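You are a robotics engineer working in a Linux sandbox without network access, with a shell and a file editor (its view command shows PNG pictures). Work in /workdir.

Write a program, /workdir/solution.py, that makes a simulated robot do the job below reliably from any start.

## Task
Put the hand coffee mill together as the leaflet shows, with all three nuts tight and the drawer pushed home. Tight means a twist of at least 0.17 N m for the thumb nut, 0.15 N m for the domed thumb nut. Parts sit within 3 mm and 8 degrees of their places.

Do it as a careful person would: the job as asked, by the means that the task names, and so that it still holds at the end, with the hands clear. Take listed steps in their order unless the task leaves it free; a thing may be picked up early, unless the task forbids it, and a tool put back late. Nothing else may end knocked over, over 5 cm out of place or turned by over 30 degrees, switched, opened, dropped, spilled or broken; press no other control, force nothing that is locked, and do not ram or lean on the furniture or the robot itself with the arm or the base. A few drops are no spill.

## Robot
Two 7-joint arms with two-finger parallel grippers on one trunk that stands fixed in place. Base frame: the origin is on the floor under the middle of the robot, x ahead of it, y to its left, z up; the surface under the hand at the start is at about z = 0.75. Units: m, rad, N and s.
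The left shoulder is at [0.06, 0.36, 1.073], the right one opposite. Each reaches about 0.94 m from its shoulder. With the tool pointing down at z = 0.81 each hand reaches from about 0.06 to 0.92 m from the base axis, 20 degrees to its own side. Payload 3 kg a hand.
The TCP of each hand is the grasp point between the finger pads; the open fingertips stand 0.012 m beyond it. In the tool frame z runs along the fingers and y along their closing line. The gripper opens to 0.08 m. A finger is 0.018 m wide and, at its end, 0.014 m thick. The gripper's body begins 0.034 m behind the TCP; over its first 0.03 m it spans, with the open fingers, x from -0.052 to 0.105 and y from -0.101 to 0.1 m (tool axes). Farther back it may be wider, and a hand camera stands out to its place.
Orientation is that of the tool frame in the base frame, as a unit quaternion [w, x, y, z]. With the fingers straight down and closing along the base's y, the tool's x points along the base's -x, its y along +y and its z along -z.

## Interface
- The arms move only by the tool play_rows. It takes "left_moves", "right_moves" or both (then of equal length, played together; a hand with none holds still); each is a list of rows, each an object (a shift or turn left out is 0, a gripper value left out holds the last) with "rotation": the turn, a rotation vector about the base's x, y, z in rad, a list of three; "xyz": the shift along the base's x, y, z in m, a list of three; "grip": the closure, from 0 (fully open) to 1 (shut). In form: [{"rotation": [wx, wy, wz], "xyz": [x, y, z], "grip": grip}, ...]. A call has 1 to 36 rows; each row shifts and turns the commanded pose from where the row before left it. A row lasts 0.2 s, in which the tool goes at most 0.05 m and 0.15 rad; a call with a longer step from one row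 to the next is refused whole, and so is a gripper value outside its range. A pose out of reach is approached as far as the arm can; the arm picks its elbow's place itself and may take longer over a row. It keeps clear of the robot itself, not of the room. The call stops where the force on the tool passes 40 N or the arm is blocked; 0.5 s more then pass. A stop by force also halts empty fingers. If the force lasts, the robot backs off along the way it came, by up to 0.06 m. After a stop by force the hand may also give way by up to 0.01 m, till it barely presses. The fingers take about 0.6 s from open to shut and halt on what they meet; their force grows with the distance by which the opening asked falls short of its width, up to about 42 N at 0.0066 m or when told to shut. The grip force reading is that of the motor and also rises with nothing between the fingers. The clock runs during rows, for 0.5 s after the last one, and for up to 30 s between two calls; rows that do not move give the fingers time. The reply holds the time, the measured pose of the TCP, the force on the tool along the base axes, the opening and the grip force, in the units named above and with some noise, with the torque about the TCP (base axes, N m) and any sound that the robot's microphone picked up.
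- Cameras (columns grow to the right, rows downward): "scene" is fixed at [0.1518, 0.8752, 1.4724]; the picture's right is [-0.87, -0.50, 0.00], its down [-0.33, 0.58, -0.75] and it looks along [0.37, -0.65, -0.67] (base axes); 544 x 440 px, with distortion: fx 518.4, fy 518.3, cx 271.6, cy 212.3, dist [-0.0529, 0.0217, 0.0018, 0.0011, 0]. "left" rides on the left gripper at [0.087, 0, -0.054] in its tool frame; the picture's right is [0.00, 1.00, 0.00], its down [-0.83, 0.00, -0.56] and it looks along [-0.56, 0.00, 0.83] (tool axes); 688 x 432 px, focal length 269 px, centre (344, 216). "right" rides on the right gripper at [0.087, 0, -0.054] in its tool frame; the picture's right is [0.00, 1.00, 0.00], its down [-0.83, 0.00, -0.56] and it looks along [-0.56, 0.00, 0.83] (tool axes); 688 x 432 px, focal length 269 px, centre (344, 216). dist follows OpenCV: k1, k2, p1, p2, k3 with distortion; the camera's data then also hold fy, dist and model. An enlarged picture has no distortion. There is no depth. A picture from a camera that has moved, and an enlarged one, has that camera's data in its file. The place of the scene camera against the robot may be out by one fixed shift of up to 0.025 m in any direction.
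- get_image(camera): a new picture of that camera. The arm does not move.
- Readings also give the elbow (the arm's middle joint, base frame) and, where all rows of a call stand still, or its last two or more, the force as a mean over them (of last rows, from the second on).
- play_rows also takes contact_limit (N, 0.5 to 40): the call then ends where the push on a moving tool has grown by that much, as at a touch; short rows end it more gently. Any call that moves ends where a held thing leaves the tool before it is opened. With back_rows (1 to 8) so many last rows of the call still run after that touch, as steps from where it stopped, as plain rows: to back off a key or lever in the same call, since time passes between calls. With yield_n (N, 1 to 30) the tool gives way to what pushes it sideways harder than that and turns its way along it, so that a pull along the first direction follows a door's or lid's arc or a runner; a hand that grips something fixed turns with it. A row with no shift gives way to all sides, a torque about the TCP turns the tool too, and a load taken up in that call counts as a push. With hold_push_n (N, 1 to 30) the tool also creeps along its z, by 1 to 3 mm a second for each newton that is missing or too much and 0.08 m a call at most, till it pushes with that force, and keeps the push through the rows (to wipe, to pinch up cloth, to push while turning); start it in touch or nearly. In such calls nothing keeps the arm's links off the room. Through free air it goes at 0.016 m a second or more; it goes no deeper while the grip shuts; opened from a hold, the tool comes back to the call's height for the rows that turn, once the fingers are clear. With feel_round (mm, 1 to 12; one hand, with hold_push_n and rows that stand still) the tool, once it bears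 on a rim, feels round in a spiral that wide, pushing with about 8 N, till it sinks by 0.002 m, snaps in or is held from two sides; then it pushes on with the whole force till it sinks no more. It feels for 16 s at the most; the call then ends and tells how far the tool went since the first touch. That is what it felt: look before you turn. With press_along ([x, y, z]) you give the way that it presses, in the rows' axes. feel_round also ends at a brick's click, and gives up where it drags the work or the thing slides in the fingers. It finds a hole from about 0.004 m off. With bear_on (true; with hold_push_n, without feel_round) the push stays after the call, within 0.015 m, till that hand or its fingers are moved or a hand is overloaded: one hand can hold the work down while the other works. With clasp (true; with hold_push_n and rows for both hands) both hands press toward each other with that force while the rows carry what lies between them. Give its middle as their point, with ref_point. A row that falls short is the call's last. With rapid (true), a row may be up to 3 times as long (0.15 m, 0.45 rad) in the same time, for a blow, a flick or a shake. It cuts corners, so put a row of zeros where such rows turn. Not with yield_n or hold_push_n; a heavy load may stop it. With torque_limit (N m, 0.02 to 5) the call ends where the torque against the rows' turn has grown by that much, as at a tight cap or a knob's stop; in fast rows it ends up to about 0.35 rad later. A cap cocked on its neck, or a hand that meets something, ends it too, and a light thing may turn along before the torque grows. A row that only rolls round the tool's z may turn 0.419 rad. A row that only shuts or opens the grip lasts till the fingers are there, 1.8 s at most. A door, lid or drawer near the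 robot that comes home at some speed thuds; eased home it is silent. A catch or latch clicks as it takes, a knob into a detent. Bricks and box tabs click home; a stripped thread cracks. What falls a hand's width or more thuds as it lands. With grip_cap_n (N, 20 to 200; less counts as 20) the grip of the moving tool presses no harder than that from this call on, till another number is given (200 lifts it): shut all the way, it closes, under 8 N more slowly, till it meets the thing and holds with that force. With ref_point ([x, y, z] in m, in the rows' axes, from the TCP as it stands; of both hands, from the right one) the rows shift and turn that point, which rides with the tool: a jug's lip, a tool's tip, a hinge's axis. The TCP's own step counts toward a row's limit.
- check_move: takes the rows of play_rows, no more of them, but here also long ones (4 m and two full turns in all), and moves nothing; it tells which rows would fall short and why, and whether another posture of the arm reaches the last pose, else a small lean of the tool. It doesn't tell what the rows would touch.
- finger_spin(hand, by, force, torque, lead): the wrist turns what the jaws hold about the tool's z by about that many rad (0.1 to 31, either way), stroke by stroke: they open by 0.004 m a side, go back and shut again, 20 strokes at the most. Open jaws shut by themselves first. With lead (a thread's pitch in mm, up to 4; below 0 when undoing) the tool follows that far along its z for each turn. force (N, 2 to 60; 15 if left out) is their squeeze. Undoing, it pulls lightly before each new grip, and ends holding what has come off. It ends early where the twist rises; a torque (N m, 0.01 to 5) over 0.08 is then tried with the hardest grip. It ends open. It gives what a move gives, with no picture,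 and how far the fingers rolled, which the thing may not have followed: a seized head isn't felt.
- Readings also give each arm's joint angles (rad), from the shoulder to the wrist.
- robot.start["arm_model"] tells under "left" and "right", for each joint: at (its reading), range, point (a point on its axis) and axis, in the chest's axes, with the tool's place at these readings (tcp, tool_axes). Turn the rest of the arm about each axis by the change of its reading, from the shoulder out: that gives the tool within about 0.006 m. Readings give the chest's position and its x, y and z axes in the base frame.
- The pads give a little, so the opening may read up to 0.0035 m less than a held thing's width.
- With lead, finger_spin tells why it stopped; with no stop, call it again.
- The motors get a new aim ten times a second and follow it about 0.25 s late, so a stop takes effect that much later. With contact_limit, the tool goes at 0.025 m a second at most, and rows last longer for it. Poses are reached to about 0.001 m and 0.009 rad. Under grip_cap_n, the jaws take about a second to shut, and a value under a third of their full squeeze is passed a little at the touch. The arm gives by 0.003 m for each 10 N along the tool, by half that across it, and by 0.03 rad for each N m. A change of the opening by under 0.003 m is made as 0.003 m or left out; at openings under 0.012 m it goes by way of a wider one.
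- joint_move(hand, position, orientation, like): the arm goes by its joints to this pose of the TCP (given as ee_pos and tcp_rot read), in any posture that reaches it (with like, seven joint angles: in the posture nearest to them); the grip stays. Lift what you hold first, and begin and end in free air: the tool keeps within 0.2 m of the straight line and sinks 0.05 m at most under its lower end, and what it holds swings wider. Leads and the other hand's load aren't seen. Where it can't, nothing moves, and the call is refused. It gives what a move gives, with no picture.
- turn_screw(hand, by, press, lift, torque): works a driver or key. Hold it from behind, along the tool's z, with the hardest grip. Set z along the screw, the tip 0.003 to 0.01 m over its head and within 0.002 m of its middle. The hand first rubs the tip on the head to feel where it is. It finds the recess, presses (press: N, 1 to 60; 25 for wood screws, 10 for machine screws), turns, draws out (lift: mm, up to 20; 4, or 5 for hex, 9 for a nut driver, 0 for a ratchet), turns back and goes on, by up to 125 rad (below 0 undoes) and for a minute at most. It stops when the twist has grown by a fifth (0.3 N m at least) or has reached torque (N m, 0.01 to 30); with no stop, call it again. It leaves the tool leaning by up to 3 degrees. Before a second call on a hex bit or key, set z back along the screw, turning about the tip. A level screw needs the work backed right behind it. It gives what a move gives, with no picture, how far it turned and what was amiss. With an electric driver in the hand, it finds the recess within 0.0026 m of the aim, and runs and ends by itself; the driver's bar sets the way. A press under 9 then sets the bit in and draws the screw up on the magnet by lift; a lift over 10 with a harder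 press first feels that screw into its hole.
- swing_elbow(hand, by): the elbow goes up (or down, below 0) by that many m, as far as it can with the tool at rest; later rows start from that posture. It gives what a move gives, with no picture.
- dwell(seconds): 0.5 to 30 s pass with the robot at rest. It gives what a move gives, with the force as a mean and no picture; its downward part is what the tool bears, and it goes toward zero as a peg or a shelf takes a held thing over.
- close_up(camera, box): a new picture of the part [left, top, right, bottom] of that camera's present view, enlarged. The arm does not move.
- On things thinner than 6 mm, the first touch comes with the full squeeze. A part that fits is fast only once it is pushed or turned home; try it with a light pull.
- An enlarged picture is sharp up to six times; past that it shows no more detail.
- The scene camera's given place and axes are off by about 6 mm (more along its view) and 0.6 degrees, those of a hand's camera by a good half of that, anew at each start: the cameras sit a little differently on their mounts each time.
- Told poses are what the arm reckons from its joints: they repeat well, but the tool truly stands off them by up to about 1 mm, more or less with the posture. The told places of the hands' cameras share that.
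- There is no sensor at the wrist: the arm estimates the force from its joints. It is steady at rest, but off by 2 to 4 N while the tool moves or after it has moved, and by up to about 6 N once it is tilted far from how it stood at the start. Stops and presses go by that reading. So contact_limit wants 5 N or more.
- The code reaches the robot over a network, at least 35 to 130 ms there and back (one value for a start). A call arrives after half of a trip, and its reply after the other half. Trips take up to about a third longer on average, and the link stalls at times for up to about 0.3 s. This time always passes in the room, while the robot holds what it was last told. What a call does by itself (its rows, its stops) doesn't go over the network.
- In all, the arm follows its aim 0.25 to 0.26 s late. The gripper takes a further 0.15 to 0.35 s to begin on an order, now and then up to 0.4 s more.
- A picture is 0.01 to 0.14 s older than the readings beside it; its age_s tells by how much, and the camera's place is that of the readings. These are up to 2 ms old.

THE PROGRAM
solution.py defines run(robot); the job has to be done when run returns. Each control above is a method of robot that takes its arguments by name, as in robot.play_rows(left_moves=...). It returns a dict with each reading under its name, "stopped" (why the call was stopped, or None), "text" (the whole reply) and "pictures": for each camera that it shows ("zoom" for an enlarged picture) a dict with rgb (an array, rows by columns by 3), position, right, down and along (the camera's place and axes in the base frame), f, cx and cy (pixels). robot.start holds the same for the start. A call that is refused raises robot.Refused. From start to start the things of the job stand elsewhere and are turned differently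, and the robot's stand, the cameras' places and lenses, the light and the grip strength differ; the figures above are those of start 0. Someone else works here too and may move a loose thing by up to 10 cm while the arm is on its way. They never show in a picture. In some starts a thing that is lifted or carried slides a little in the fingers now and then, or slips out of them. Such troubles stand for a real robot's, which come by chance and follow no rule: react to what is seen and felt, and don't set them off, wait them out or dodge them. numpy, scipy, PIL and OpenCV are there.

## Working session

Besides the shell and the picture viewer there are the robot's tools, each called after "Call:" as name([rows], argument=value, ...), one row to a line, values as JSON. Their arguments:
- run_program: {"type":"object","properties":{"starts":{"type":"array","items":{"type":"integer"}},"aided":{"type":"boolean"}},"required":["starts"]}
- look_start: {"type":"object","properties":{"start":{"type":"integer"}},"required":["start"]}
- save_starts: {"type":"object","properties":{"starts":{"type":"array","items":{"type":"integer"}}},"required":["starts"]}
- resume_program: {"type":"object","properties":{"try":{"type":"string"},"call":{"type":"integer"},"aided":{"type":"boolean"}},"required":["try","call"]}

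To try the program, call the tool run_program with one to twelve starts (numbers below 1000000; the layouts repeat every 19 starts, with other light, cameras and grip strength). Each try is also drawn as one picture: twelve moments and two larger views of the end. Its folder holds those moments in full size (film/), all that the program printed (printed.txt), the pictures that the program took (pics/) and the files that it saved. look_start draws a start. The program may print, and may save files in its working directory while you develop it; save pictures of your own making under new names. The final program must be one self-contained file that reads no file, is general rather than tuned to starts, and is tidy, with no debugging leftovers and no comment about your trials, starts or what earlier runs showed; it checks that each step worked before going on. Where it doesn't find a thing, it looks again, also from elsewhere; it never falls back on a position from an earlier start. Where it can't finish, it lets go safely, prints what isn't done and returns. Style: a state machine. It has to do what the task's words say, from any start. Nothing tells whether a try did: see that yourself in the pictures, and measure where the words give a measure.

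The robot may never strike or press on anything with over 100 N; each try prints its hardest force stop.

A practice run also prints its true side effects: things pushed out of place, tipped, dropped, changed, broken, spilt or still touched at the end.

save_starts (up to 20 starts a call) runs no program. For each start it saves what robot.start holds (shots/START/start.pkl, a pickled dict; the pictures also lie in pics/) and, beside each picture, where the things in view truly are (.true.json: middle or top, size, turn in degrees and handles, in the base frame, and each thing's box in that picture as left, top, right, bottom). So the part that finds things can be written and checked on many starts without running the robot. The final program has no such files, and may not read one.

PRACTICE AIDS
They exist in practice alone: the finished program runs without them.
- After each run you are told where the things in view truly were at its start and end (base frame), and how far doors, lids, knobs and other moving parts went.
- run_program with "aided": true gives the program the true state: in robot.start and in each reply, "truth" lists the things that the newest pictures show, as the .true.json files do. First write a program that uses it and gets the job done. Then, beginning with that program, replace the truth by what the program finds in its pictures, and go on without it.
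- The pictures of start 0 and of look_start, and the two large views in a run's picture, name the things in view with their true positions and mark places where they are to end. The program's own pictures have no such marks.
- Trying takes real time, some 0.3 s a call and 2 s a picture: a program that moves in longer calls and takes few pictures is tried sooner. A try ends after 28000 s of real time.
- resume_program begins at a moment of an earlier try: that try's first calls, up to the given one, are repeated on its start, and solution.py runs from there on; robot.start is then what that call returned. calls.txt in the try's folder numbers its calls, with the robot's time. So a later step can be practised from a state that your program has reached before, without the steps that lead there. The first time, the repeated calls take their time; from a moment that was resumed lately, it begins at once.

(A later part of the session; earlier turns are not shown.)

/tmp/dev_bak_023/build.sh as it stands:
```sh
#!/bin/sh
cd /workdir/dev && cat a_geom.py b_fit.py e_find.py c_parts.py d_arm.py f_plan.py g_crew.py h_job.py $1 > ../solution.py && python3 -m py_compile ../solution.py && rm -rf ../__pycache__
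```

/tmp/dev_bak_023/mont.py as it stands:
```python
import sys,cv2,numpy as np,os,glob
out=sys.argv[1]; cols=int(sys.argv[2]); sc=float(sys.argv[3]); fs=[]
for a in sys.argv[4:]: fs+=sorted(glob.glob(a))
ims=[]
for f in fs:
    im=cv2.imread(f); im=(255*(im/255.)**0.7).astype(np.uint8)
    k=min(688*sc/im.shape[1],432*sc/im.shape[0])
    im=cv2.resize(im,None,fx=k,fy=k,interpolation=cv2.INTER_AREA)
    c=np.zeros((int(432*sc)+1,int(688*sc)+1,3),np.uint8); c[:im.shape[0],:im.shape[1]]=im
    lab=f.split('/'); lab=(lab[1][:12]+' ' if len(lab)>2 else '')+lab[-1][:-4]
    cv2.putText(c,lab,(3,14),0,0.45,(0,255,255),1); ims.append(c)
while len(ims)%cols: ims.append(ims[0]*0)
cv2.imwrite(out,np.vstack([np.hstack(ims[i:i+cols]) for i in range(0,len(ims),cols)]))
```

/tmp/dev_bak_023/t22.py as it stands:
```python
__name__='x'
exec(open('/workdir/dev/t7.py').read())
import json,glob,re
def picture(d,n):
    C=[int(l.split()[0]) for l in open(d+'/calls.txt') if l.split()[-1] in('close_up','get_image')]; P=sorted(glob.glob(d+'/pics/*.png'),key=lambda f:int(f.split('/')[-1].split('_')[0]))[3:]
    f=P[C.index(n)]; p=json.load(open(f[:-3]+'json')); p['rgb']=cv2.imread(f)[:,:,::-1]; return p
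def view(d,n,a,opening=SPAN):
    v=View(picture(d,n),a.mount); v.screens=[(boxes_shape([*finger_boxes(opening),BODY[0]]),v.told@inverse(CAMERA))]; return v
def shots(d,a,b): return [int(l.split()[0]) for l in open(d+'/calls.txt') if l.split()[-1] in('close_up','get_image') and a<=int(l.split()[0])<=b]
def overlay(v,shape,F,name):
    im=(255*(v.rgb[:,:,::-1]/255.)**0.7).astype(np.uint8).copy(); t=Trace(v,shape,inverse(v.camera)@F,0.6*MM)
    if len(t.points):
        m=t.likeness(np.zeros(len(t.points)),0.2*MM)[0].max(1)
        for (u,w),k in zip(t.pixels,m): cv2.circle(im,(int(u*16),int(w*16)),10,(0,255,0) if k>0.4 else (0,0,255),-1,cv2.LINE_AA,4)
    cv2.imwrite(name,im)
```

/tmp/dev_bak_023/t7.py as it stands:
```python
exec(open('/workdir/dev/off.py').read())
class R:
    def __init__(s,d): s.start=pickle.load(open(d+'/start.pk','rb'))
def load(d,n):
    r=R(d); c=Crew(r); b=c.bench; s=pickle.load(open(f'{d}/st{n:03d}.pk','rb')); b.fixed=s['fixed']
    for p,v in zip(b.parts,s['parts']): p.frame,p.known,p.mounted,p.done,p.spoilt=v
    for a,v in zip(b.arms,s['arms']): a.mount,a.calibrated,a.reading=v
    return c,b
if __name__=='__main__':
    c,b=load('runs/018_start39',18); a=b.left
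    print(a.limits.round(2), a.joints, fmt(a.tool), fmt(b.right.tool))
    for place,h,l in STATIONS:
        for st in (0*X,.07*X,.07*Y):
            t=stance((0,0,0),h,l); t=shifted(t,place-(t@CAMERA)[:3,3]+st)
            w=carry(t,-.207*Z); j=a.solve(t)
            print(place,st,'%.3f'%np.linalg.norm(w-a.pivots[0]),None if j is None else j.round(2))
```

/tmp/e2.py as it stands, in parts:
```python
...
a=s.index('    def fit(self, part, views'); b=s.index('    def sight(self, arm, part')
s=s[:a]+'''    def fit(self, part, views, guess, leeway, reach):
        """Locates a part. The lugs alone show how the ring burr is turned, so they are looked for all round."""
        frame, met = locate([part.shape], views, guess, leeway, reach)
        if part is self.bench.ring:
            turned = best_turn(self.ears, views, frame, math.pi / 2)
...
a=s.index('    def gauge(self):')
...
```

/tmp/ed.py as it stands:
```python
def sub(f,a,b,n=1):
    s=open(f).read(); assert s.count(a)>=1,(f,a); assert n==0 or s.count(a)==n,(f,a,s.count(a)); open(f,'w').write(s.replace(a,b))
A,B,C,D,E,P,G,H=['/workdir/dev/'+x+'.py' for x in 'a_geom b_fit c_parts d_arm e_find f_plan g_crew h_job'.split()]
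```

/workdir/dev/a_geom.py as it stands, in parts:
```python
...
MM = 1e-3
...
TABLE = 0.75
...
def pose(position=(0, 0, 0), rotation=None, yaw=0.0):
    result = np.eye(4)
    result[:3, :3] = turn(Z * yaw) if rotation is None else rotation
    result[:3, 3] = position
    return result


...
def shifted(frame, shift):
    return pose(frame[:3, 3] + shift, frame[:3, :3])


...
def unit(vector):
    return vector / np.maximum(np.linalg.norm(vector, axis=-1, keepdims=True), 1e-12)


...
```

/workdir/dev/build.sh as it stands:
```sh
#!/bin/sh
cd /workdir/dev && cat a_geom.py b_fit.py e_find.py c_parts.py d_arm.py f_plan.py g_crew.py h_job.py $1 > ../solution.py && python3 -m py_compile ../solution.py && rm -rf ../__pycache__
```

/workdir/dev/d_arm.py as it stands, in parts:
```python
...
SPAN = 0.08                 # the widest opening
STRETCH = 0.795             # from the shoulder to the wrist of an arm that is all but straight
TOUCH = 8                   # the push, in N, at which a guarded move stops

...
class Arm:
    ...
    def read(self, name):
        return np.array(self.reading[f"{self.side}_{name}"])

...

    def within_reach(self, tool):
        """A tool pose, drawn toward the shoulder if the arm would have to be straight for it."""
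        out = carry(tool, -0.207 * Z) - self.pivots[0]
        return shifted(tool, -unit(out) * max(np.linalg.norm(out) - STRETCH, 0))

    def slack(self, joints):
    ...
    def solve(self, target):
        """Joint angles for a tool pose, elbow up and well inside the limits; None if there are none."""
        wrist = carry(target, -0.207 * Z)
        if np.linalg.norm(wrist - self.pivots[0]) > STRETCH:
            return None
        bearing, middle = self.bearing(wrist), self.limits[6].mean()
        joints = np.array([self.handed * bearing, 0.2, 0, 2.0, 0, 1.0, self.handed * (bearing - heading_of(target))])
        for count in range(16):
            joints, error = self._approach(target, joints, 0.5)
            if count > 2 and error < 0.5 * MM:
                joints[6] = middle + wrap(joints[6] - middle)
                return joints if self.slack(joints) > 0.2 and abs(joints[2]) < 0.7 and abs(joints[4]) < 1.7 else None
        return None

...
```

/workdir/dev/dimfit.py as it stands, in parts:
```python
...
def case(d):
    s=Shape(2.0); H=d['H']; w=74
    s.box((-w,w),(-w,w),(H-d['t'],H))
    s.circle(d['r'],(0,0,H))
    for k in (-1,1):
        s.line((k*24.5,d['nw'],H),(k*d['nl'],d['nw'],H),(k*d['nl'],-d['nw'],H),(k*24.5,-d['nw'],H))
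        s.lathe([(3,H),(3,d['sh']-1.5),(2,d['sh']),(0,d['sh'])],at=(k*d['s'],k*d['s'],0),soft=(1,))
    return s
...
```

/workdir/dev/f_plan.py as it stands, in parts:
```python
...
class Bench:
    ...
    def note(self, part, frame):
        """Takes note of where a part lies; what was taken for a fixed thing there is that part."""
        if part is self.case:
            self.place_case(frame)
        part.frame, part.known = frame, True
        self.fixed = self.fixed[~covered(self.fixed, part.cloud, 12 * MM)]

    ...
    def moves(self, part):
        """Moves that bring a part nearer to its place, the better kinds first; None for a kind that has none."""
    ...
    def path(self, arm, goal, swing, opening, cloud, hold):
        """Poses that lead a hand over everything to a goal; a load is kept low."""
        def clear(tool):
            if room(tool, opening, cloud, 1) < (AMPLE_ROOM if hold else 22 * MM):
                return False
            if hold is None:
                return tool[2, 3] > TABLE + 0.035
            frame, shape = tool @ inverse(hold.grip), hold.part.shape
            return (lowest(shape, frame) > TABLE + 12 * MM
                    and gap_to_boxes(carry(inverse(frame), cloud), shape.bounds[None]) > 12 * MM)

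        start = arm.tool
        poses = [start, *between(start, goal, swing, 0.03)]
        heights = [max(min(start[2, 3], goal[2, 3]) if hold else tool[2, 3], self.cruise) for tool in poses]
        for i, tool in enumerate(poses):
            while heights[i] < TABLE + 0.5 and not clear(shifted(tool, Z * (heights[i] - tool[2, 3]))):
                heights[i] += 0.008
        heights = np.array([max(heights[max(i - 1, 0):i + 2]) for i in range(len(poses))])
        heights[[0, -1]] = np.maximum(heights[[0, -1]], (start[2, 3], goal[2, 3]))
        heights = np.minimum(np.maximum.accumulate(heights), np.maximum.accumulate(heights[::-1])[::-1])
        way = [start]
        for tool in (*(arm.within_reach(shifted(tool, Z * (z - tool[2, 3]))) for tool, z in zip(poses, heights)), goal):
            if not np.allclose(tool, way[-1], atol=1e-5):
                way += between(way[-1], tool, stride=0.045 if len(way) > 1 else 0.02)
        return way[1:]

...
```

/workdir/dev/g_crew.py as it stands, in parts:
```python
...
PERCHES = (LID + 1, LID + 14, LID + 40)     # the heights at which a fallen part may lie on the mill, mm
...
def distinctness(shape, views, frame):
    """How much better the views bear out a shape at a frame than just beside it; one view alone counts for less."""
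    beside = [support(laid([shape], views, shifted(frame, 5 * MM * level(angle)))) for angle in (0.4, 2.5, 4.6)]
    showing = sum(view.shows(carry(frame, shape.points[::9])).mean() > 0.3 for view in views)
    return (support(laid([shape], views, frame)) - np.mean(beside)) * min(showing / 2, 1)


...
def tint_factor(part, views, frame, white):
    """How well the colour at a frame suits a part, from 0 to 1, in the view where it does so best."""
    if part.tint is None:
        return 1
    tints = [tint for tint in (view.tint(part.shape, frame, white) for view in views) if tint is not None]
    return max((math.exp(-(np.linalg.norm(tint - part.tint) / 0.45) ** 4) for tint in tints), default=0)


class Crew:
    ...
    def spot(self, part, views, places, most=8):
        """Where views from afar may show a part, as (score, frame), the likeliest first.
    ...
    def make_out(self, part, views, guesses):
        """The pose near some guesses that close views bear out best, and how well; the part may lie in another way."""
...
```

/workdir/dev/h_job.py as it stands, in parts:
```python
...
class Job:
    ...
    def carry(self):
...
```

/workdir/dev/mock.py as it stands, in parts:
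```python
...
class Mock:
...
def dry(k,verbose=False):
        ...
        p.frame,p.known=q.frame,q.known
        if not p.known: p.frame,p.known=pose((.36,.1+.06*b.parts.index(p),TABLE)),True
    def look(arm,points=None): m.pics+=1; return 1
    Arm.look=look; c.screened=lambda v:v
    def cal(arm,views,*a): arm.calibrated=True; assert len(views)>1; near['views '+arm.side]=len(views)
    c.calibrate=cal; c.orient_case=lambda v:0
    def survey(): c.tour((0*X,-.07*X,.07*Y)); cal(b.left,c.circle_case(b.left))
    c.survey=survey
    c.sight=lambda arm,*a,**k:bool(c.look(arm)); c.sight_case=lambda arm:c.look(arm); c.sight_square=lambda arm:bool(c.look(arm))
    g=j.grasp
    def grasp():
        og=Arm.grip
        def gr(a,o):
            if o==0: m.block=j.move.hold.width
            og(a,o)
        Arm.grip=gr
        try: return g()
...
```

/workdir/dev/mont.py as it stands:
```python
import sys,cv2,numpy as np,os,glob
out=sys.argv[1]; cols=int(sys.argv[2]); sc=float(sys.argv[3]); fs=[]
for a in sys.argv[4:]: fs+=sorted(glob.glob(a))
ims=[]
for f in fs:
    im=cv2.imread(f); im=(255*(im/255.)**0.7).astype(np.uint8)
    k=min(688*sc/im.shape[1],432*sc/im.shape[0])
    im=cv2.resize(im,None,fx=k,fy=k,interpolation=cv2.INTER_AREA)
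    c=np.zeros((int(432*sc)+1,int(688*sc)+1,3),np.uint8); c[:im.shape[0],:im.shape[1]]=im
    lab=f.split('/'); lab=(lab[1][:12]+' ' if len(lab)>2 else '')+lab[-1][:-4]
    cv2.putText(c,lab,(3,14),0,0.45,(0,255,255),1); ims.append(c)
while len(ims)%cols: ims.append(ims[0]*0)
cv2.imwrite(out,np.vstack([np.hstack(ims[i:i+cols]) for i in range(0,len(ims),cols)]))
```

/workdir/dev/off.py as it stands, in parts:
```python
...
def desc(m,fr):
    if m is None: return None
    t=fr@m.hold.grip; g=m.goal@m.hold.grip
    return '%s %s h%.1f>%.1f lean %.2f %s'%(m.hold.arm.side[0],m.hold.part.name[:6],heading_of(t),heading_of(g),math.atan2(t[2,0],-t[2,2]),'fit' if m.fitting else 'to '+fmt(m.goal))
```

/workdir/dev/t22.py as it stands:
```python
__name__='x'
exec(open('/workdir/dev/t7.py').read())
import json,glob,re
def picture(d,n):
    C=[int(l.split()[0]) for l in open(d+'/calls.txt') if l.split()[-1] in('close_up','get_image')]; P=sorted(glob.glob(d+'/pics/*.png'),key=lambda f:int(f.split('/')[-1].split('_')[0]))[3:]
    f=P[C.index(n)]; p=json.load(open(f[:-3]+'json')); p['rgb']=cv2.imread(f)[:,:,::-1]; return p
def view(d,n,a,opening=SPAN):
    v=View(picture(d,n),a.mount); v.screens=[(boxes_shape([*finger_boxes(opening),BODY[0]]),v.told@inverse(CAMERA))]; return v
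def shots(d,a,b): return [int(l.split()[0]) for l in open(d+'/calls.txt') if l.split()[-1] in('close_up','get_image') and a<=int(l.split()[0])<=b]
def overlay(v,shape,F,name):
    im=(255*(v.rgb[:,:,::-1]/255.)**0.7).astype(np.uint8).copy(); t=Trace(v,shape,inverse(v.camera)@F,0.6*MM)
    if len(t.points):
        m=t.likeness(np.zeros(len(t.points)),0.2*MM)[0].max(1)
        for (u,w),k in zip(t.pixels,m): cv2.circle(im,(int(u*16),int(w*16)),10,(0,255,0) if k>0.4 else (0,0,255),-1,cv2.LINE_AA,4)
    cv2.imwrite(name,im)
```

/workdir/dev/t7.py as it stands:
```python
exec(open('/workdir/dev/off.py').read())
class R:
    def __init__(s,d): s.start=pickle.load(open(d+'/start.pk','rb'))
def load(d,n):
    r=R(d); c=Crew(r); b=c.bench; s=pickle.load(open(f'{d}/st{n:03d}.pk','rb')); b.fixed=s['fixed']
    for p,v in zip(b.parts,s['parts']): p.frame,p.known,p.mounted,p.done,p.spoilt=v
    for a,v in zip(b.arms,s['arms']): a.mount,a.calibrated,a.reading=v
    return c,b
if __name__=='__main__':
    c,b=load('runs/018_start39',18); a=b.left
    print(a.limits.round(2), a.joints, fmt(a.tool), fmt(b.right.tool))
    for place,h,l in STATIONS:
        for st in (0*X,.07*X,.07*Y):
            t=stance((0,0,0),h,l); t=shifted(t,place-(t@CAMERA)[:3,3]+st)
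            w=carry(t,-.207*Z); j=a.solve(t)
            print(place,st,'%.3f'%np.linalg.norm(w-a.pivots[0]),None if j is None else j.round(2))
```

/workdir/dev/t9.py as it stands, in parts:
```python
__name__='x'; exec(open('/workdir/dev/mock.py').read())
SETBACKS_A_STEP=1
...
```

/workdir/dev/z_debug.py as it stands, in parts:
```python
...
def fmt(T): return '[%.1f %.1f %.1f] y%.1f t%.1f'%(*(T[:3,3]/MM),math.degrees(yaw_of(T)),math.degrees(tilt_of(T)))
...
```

```bash
cd /workdir && cat > /tmp/e3.py <<'E'
exec(open('/tmp/ed.py').read())
sub(D,'''STRETCH = 0.795             # from the shoulder to the wrist of an arm that is all but straight
''','')
sub(D,'''    def within_reach(self, tool):
        """A tool pose, drawn toward the shoulder if the arm would have to be straight for it."""
        out = carry(tool, -0.207 * Z) - self.pivots[0]
        return shifted(tool, -unit(out) * max(np.linalg.norm(out) - STRETCH, 0))
''','''    def stretch(self, tool):
        """From the shoulder to the wrist, at a tool pose."""
        return carry(tool, -0.207 * Z) - self.pivots[0]

    def within_reach(self, tool, *reached):
        """A tool pose, drawn toward the shoulder if it stretches the arm both far and more than some others do."""
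        out, most = self.stretch(tool), max(0.79, *(np.linalg.norm(self.stretch(one)) for one in reached))
        return shifted(tool, -unit(out) * max(np.linalg.norm(out) - most, 0))
''')
sub(D,'''        wrist = carry(target, -0.207 * Z)
        if np.linalg.norm(wrist - self.pivots[0]) > STRETCH:
            return None
        bearing, middle = self.bearing(wrist), self.limits[6].mean()
''','''        out = self.stretch(target)
        if np.linalg.norm(out) > 0.81:
            return None
        bearing, middle = math.atan2(out[1], out[0]), self.limits[6].mean()
''')
sub(P,'''        way = [start]
        for tool in (*(arm.within_reach(shifted(tool, Z * (z - tool[2, 3]))) for tool, z in zip(poses, heights)), goal):
''','''        raised = [arm.within_reach(shifted(tool, Z * (z - tool[2, 3])), start, goal) for tool, z in zip(poses, heights)]
        way = [start]
        for tool in (*raised, goal):
''')
sub('/workdir/dev/mock.py',"c.sight_case=lambda arm:c.look(arm);","c.sight_case=c.sight_crank=lambda arm:c.look(arm);")
E
python3 /tmp/e3.py && sh dev/build.sh z_debug.py && export OMP_NUM_THREADS=1 && (python3 dev/t9.py 0 1 2 3 4 5 6 7 8 > /tmp/a.txt 2>&1 & python3 dev/t9.py 9 10 11 12 13 14 15 16 17 18 > /tmp/b.txt 2>&1; wait; cat /tmp/a.txt /tmp/b.txt | cut -c1-220)
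```

```text
    case : left case [622.0 269.0 750.0] yaw -2.0 -> [622.0 269.0 750.0] yaw 13.0
    hopper : left domed nut [756.0 195.0 750.0] yaw 28.0 -> [460.0 540.0 750.0] yaw 28.0
The mill is put together.
== 0: 815 s, 186 calls, 131 pics, 1 jm, 7 se, cpu 33 {'views left': 4, ('things', 'ring burr', 'SEAT', 'left'): 1, ('things', 'domed nut', 'TIGHTEN', 'left'): 0, 'views right': 4}
    case : left case [762.0 296.0 750.0] yaw -173.0 -> [732.0 296.0 750.0] yaw -158.0
The mill is put together.
== 1: 748 s, 163 calls, 111 pics, 1 jm, 5 se, cpu 26 {'views left': 4, ('things', 'ring burr', 'SEAT', 'left'): 1, ('things', 'domed nut', 'TIGHTEN', 'left'): 0}
    drawer : right drawer [812.4 -92.6 750.0] yaw -55.0 -> [463.4 -45.6 750.0] yaw -55.0
The mill is put together.
== 2: 849 s, 178 calls, 115 pics, 4 jm, 6 se, cpu 21 {'views left': 4, ('things', 'ring burr', 'SEAT', 'left'): 1, ('things', 'domed nut', 'TIGHTEN', 'left'): 0, 'views right': 4}
    case : left case [664.0 262.0 750.0] yaw -85.0 -> [634.0 232.0 750.0] yaw -55.0
    crank : left crank [723.8 108.6 750.0] yaw -95.0 -> [683.8 43.6 750.0] yaw -95.0
The mill is put together.
== 3: 842 s, 190 calls, 134 pics, 3 jm, 6 se, cpu 55 {'views left': 4, ('things', 'ring burr', 'SEAT', 'left'): 1, ('things', 'domed nut', 'TIGHTEN', 'left'): 0, 'views right': 4}
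    case : left case [695.0 293.0 750.0] yaw 57.0 -> [695.0 263.0 750.0] yaw -3.0
    crank : left crank [627.9 32.7 750.0] yaw 99.0 -> [664.3 -0.9 750.0] yaw 69.0
The mill is put together.
== 4: 791 s, 182 calls, 131 pics, 1 jm, 4 se, cpu 37 {'views left': 4, ('things', 'ring burr', 'SEAT', 'left'): 1, ('things', 'domed nut', 'TIGHTEN', 'left'): 0, 'views right': 4}
    case : left case [617.0 328.0 750.0] yaw 152.0 -> [587.0 328.0 750.0] yaw -178.0
    crank : left crank [614.4 -48.4 750.0] yaw 22.0 -> [339.4 -56.4 750.0] yaw 22.0
The mill is put together.
== 5: 785 s, 173 calls, 115 pics, 1 jm, 4 se, cpu 33 {'views left': 4, ('things', 'ring burr', 'SEAT', 'left'): 1, ('arm', 'domed nut', 'TIGHTEN', 'left'): 14, ('things', 'domed nut', 'TIGHTEN', 'left'): 0}
    case : left case [637.0 263.0 750.0] yaw 174.0 -> [637.0 263.0 750.0] yaw -171.0
    drawer : left drawer [318.5 141.7 750.0] yaw -57.0 -> [404.3 122.5 750.0] yaw 33.0
The mill is put together.
== 6: 776 s, 174 calls, 118 pics, 0 jm, 5 se, cpu 32 {'views left': 4, ('things', 'ring burr', 'SEAT', 'left'): 1, ('things', 'domed nut', 'TIGHTEN', 'left'): 0}
    case : left second thumb nut [532.0 359.0 750.0] yaw 137.0 -> [380.0 100.0 750.0] yaw 137.0
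    case : left case [664.0 305.0 750.0] yaw -91.0 -> [574.0 305.0 750.0] yaw -46.0
    crank : left crank [559.5 148.4 750.0] yaw 14.0 -> [337.5 169.4 750.0] yaw 14.0
The mill is put together.
== 7: 876 s, 198 calls, 138 pics, 3 jm, 4 se, cpu 108 {'views left': 4, ('things', 'ring burr', 'SEAT', 'left'): 1, ('things', 'domed nut', 'TIGHTEN', 'left'): 0, 'views right': 4}
    case : left case [653.0 280.0 750.0] yaw -175.0 -> [623.0 280.0 750.0] yaw -160.0
    spindle : left domed nut [528.0 368.0 750.0] yaw -127.0 -> [380.0 -60.0 750.0] yaw -127.0
    drawer : left drawer [537.3 6.7 750.0] yaw -49.0 -> [436.1 51.5 750.0] yaw -79.0
The mill is put together.
== 8: 841 s, 189 calls, 122 pics, 1 jm, 6 se, cpu 41 {'views left': 4, ('things', 'ring burr', 'SEAT', 'left'): 1, ('things', 'crank', 'SEAT', 'left'): 1, ('things', 'domed nut', 'TIGHTEN', 'left'): 0}
    case : left case [723.0 198.0 750.0] yaw 180.0 -> [693.0 228.0 750.0] yaw -150.0
The mill is put together.
== 9: 833 s, 160 calls, 111 pics, 1 jm, 1 se, cpu 33 {'views left': 4, ('things', 'ring burr', 'SEAT', 'left'): 1, ('arm', 'domed nut', 'TIGHTEN', 'left'): 15, ('things', 'domed nut', 'TIGHTEN', 'left'): 0}
    case : left case [477.0 320.0 750.0] yaw 66.0 -> [477.0 320.0 750.0] yaw 36.0
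    crank : left crank [614.8 214.4 750.0] yaw -64.0 -> [643.1 243.7 750.0] yaw -94.0
The mill is put together.
== 10: 889 s, 183 calls, 131 pics, 3 jm, 1 se, cpu 31 {'views left': 4, ('things', 'ring burr', 'SEAT', 'left'): 1, ('things', 'domed nut', 'TIGHTEN', 'left'): 0, 'views right': 4}
    drawer : left drawer [563.0 -54.5 750.0] yaw -28.0 -> [439.0 -99.5 750.0] yaw -28.0
The mill is put together.
== 11: 816 s, 177 calls, 133 pics, 1 jm, 6 se, cpu 22 {'views left': 4, ('things', 'ring burr', 'SEAT', 'left'): 1, ('arm', 'domed nut', 'TIGHTEN', 'left'): 14, ('things', 'domed nut', 'TIGHTEN', 'left'): 0, 'views right
    case : left case [674.0 265.0 750.0] yaw -91.0 -> [674.0 295.0 750.0] yaw -16.0
    crank : left crank [605.6 148.6 750.0] yaw -174.0 -> [483.5 144.6 750.0] yaw -174.0
The mill is put together.
== 12: 799 s, 185 calls, 131 pics, 1 jm, 6 se, cpu 42 {'views left': 4, ('things', 'ring burr', 'SEAT', 'left'): 1, ('things', 'domed nut', 'TIGHTEN', 'left'): 0, 'views right': 4}
    case : left case [662.0 209.0 750.0] yaw -88.0 -> [662.0 209.0 750.0] yaw -58.0
The mill is put together.
== 13: 879 s, 175 calls, 130 pics, 2 jm, 5 se, cpu 34 {'views left': 4, ('things', 'ring burr', 'SEAT', 'left'): 1, 'views right': 4, ('things', 'domed nut', 'TIGHTEN', 'left'): 0}
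    case : left case [663.0 360.0 750.0] yaw -90.0 -> [693.0 360.0 750.0] yaw -135.0
    crank : left crank [752.3 200.7 750.0] yaw 165.0 -> [482.3 431.3 750.0] yaw -165.0
The mill is put together.
== 14: 870 s, 173 calls, 115 pics, 0 jm, 5 se, cpu 45 {'views left': 4, ('things', 'ring burr', 'SEAT', 'left'): 1, ('things', 'domed nut', 'TIGHTEN', 'left'): 0}
    case : left case [500.0 75.0 750.0] yaw 10.0 -> [500.0 105.0 750.0] yaw -5.0
    drawer : right drawer [760.8 58.8 750.0] yaw -156.0 -> [475.5 344.7 750.0] yaw -96.0
The mill is put together.
== 15: 829 s, 183 calls, 131 pics, 2 jm, 4 se, cpu 34 {'views left': 4, ('things', 'domed nut', 'TIGHTEN', 'left'): 0, 'views right': 4}
    case : left case [653.0 303.0 750.0] yaw 76.0 -> [653.0 303.0 750.0] yaw 1.0
    crank : left crank [489.3 301.6 750.0] yaw 109.0 -> [411.6 297.0 750.0] yaw 79.0
The mill is put together.
== 16: 810 s, 184 calls, 131 pics, 1 jm, 5 se, cpu 41 {'views left': 4, ('things', 'ring burr', 'SEAT', 'left'): 1, ('things', 'domed nut', 'TIGHTEN', 'left'): 0, 'views right': 4}
    case : left case [660.0 402.0 750.0] yaw -85.0 -> [600.0 372.0 750.0] yaw -55.0
The mill is put together.
== 17: 827 s, 173 calls, 130 pics, 1 jm, 3 se, cpu 37 {'views left': 4, ('things', 'ring burr', 'SEAT', 'left'): 1, ('things', 'domed nut', 'TIGHTEN', 'left'): 0, 'views right': 4}
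    case : left case [696.0 193.0 750.0] yaw 180.0 -> [696.0 193.0 750.0] yaw -165.0
    crank : right crank [798.8 -5.7 750.0] yaw -61.0 -> [438.8 158.3 750.0] yaw -61.0
    drawer : left drawer [581.8 -48.9 750.0] yaw -48.0 -> [506.8 -49.9 750.0] yaw -48.0
The mill is put together.
== 18: 850 s, 195 calls, 126 pics, 1 jm, 8 se, cpu 50 {'views left': 4, ('things', 'ring burr', 'SEAT', 'left'): 1, 'views right': 4, ('things', 'domed nut', 'TIGHTEN', 'left'): 0}
```

```bash
cd /workdir && ls runs/028_start63/st*.pk | tr '\n' ' '; cat > /tmp/q.py <<'E'
exec(open('/workdir/dev/t22.py').read())
d='/workdir/runs/028_start63'
c,b=load(d,499); a=b.left; p=b.dome
S=shots(d,490,499)+[400,402]; print(S)
V=[view(d,n,a) for n in S]
top = b.case.frame[:2, 3] + [[-0.096], [0.096]]
t0=time.time()
sp=c.spot(p,V,[(rest, TABLE + one * MM, top) for rest in p.rests for one in PERCHES],14)
print(time.time()-t0)
for s,f in sp: print('%.2f'%s,fmt(f),(p.middle(f)/MM).round())
F=pose((.593,.222,.8405)); f,m=c.make_out(p,V[:4],[F]); print(fmt(f),m,distinctness(p.shape,V,f),tint_factor(p,V,f,a.white))
for i,v in enumerate(V): overlay(v,p.shape,f,'/tmp/o%d.jpg'%i)
b.note(p,f); t0=time.time()
for m in b.moves(p): 
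    print(desc(m,p.frame),time.time()-t0)
    if m: break
E
OMP_NUM_THREADS=1 python3 /tmp/q.py;  python3 dev/mont.py /tmp/m.png 3 0.7 /tmp/o[0-5].jpg
```

```text
runs/028_start63/st046.pk runs/028_start63/st065.pk runs/028_start63/st092.pk runs/028_start63/st126.pk runs/028_start63/st163.pk runs/028_start63/st185.pk runs/028_start63/st253.pk runs/028_start63/st275.pk runs/028_start63/st333.pk runs/028_start63/st357.pk runs/028_start63/st360.pk runs/028_start63/st383.pk runs/028_start63/st394.pk runs/028_start63/st422.pk runs/028_start63/st437.pk runs/028_start63/st453.pk runs/028_start63/st499.pk runs/028_start63/st519.pk runs/028_start63/st533.pk runs/028_start63/start.pk [491, 493, 497, 499, 400, 402]
5.295555830001831
0.44 [591.8 221.4 840.8] yaw -0.0 tilt 0.60 [592. 221. 851.]
0.24 [591.4 221.8 849.8] yaw -0.4 tilt 9.65 [593. 223. 859.]
0.13 [594.3 223.9 869.3] yaw -143.7 tilt 173.81 [595. 225. 860.]
0.09 [691.3 360.1 875.5] yaw -2.0 tilt 20.45 [688. 359. 885.]
0.08 [693.2 373.6 856.3] yaw -143.3 tilt 168.37 [695. 374. 847.]
0.08 [686.6 356.4 895.2] yaw -143.7 tilt 166.10 [689. 357. 886.]
0.06 [691.1 366.8 870.7] yaw -143.7 tilt 167.96 [693. 368. 861.]
0.04 [723.1 283.6 891.7] yaw -155.5 tilt 82.02 [718. 292. 893.]
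0.03 [591.6 381.5 847.0] yaw -23.7 tilt 88.91 [588. 373. 847.]
0.03 [693.3 371.0 850.9] yaw 0.0 tilt 2.89 [693. 371. 861.]
0.03 [587.2 335.4 849.8] yaw -0.1 tilt 6.70 [587. 334. 859.]
0.02 [728.4 236.1 892.1] yaw -150.5 tilt 85.44 [723. 244. 893.]
0.02 [534.6 165.2 850.0] yaw 165.0 tilt 85.13 [537. 175. 851.]
[591.9 221.5 840.8] yaw -0.0 tilt 0.35 0.6858093105346126 0.4370166564157043 0.9999005191067967
l domed  h0.8>-1.7 lean -0.30 fit 3.493293046951294
```

View /tmp/m.png

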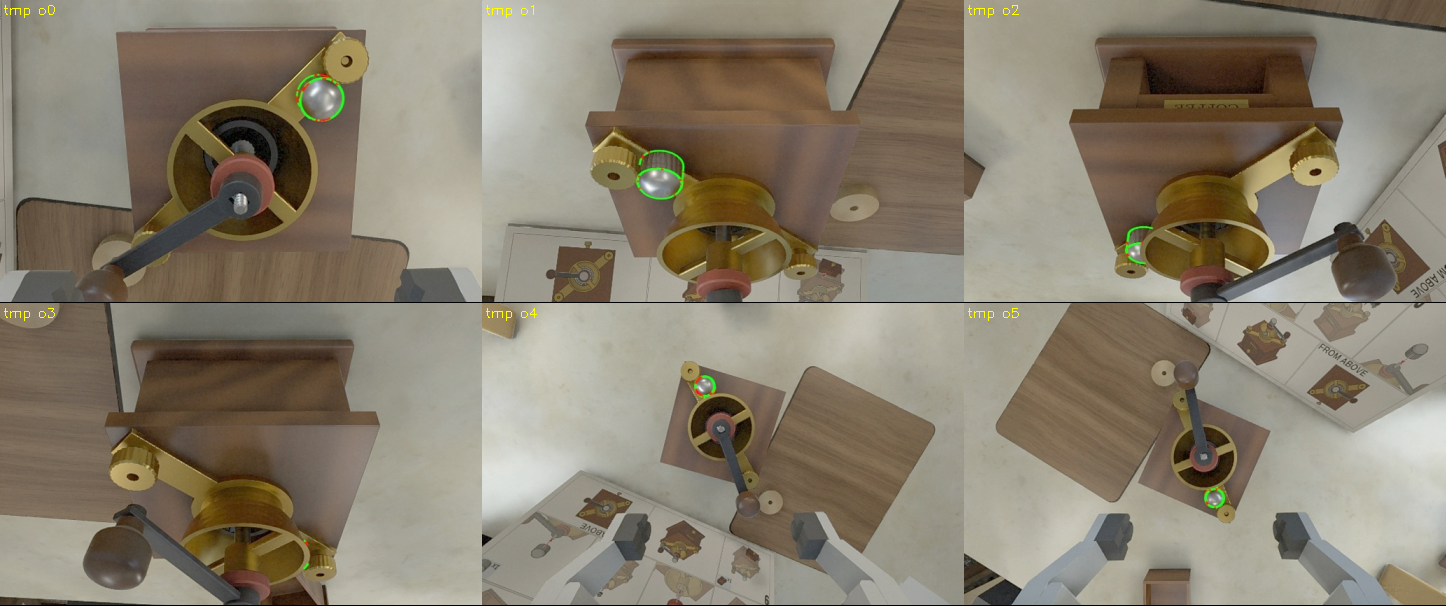

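```bash
cd /workdir && sh dev/build.sh z_debug.py
```

```text
(no output)
```

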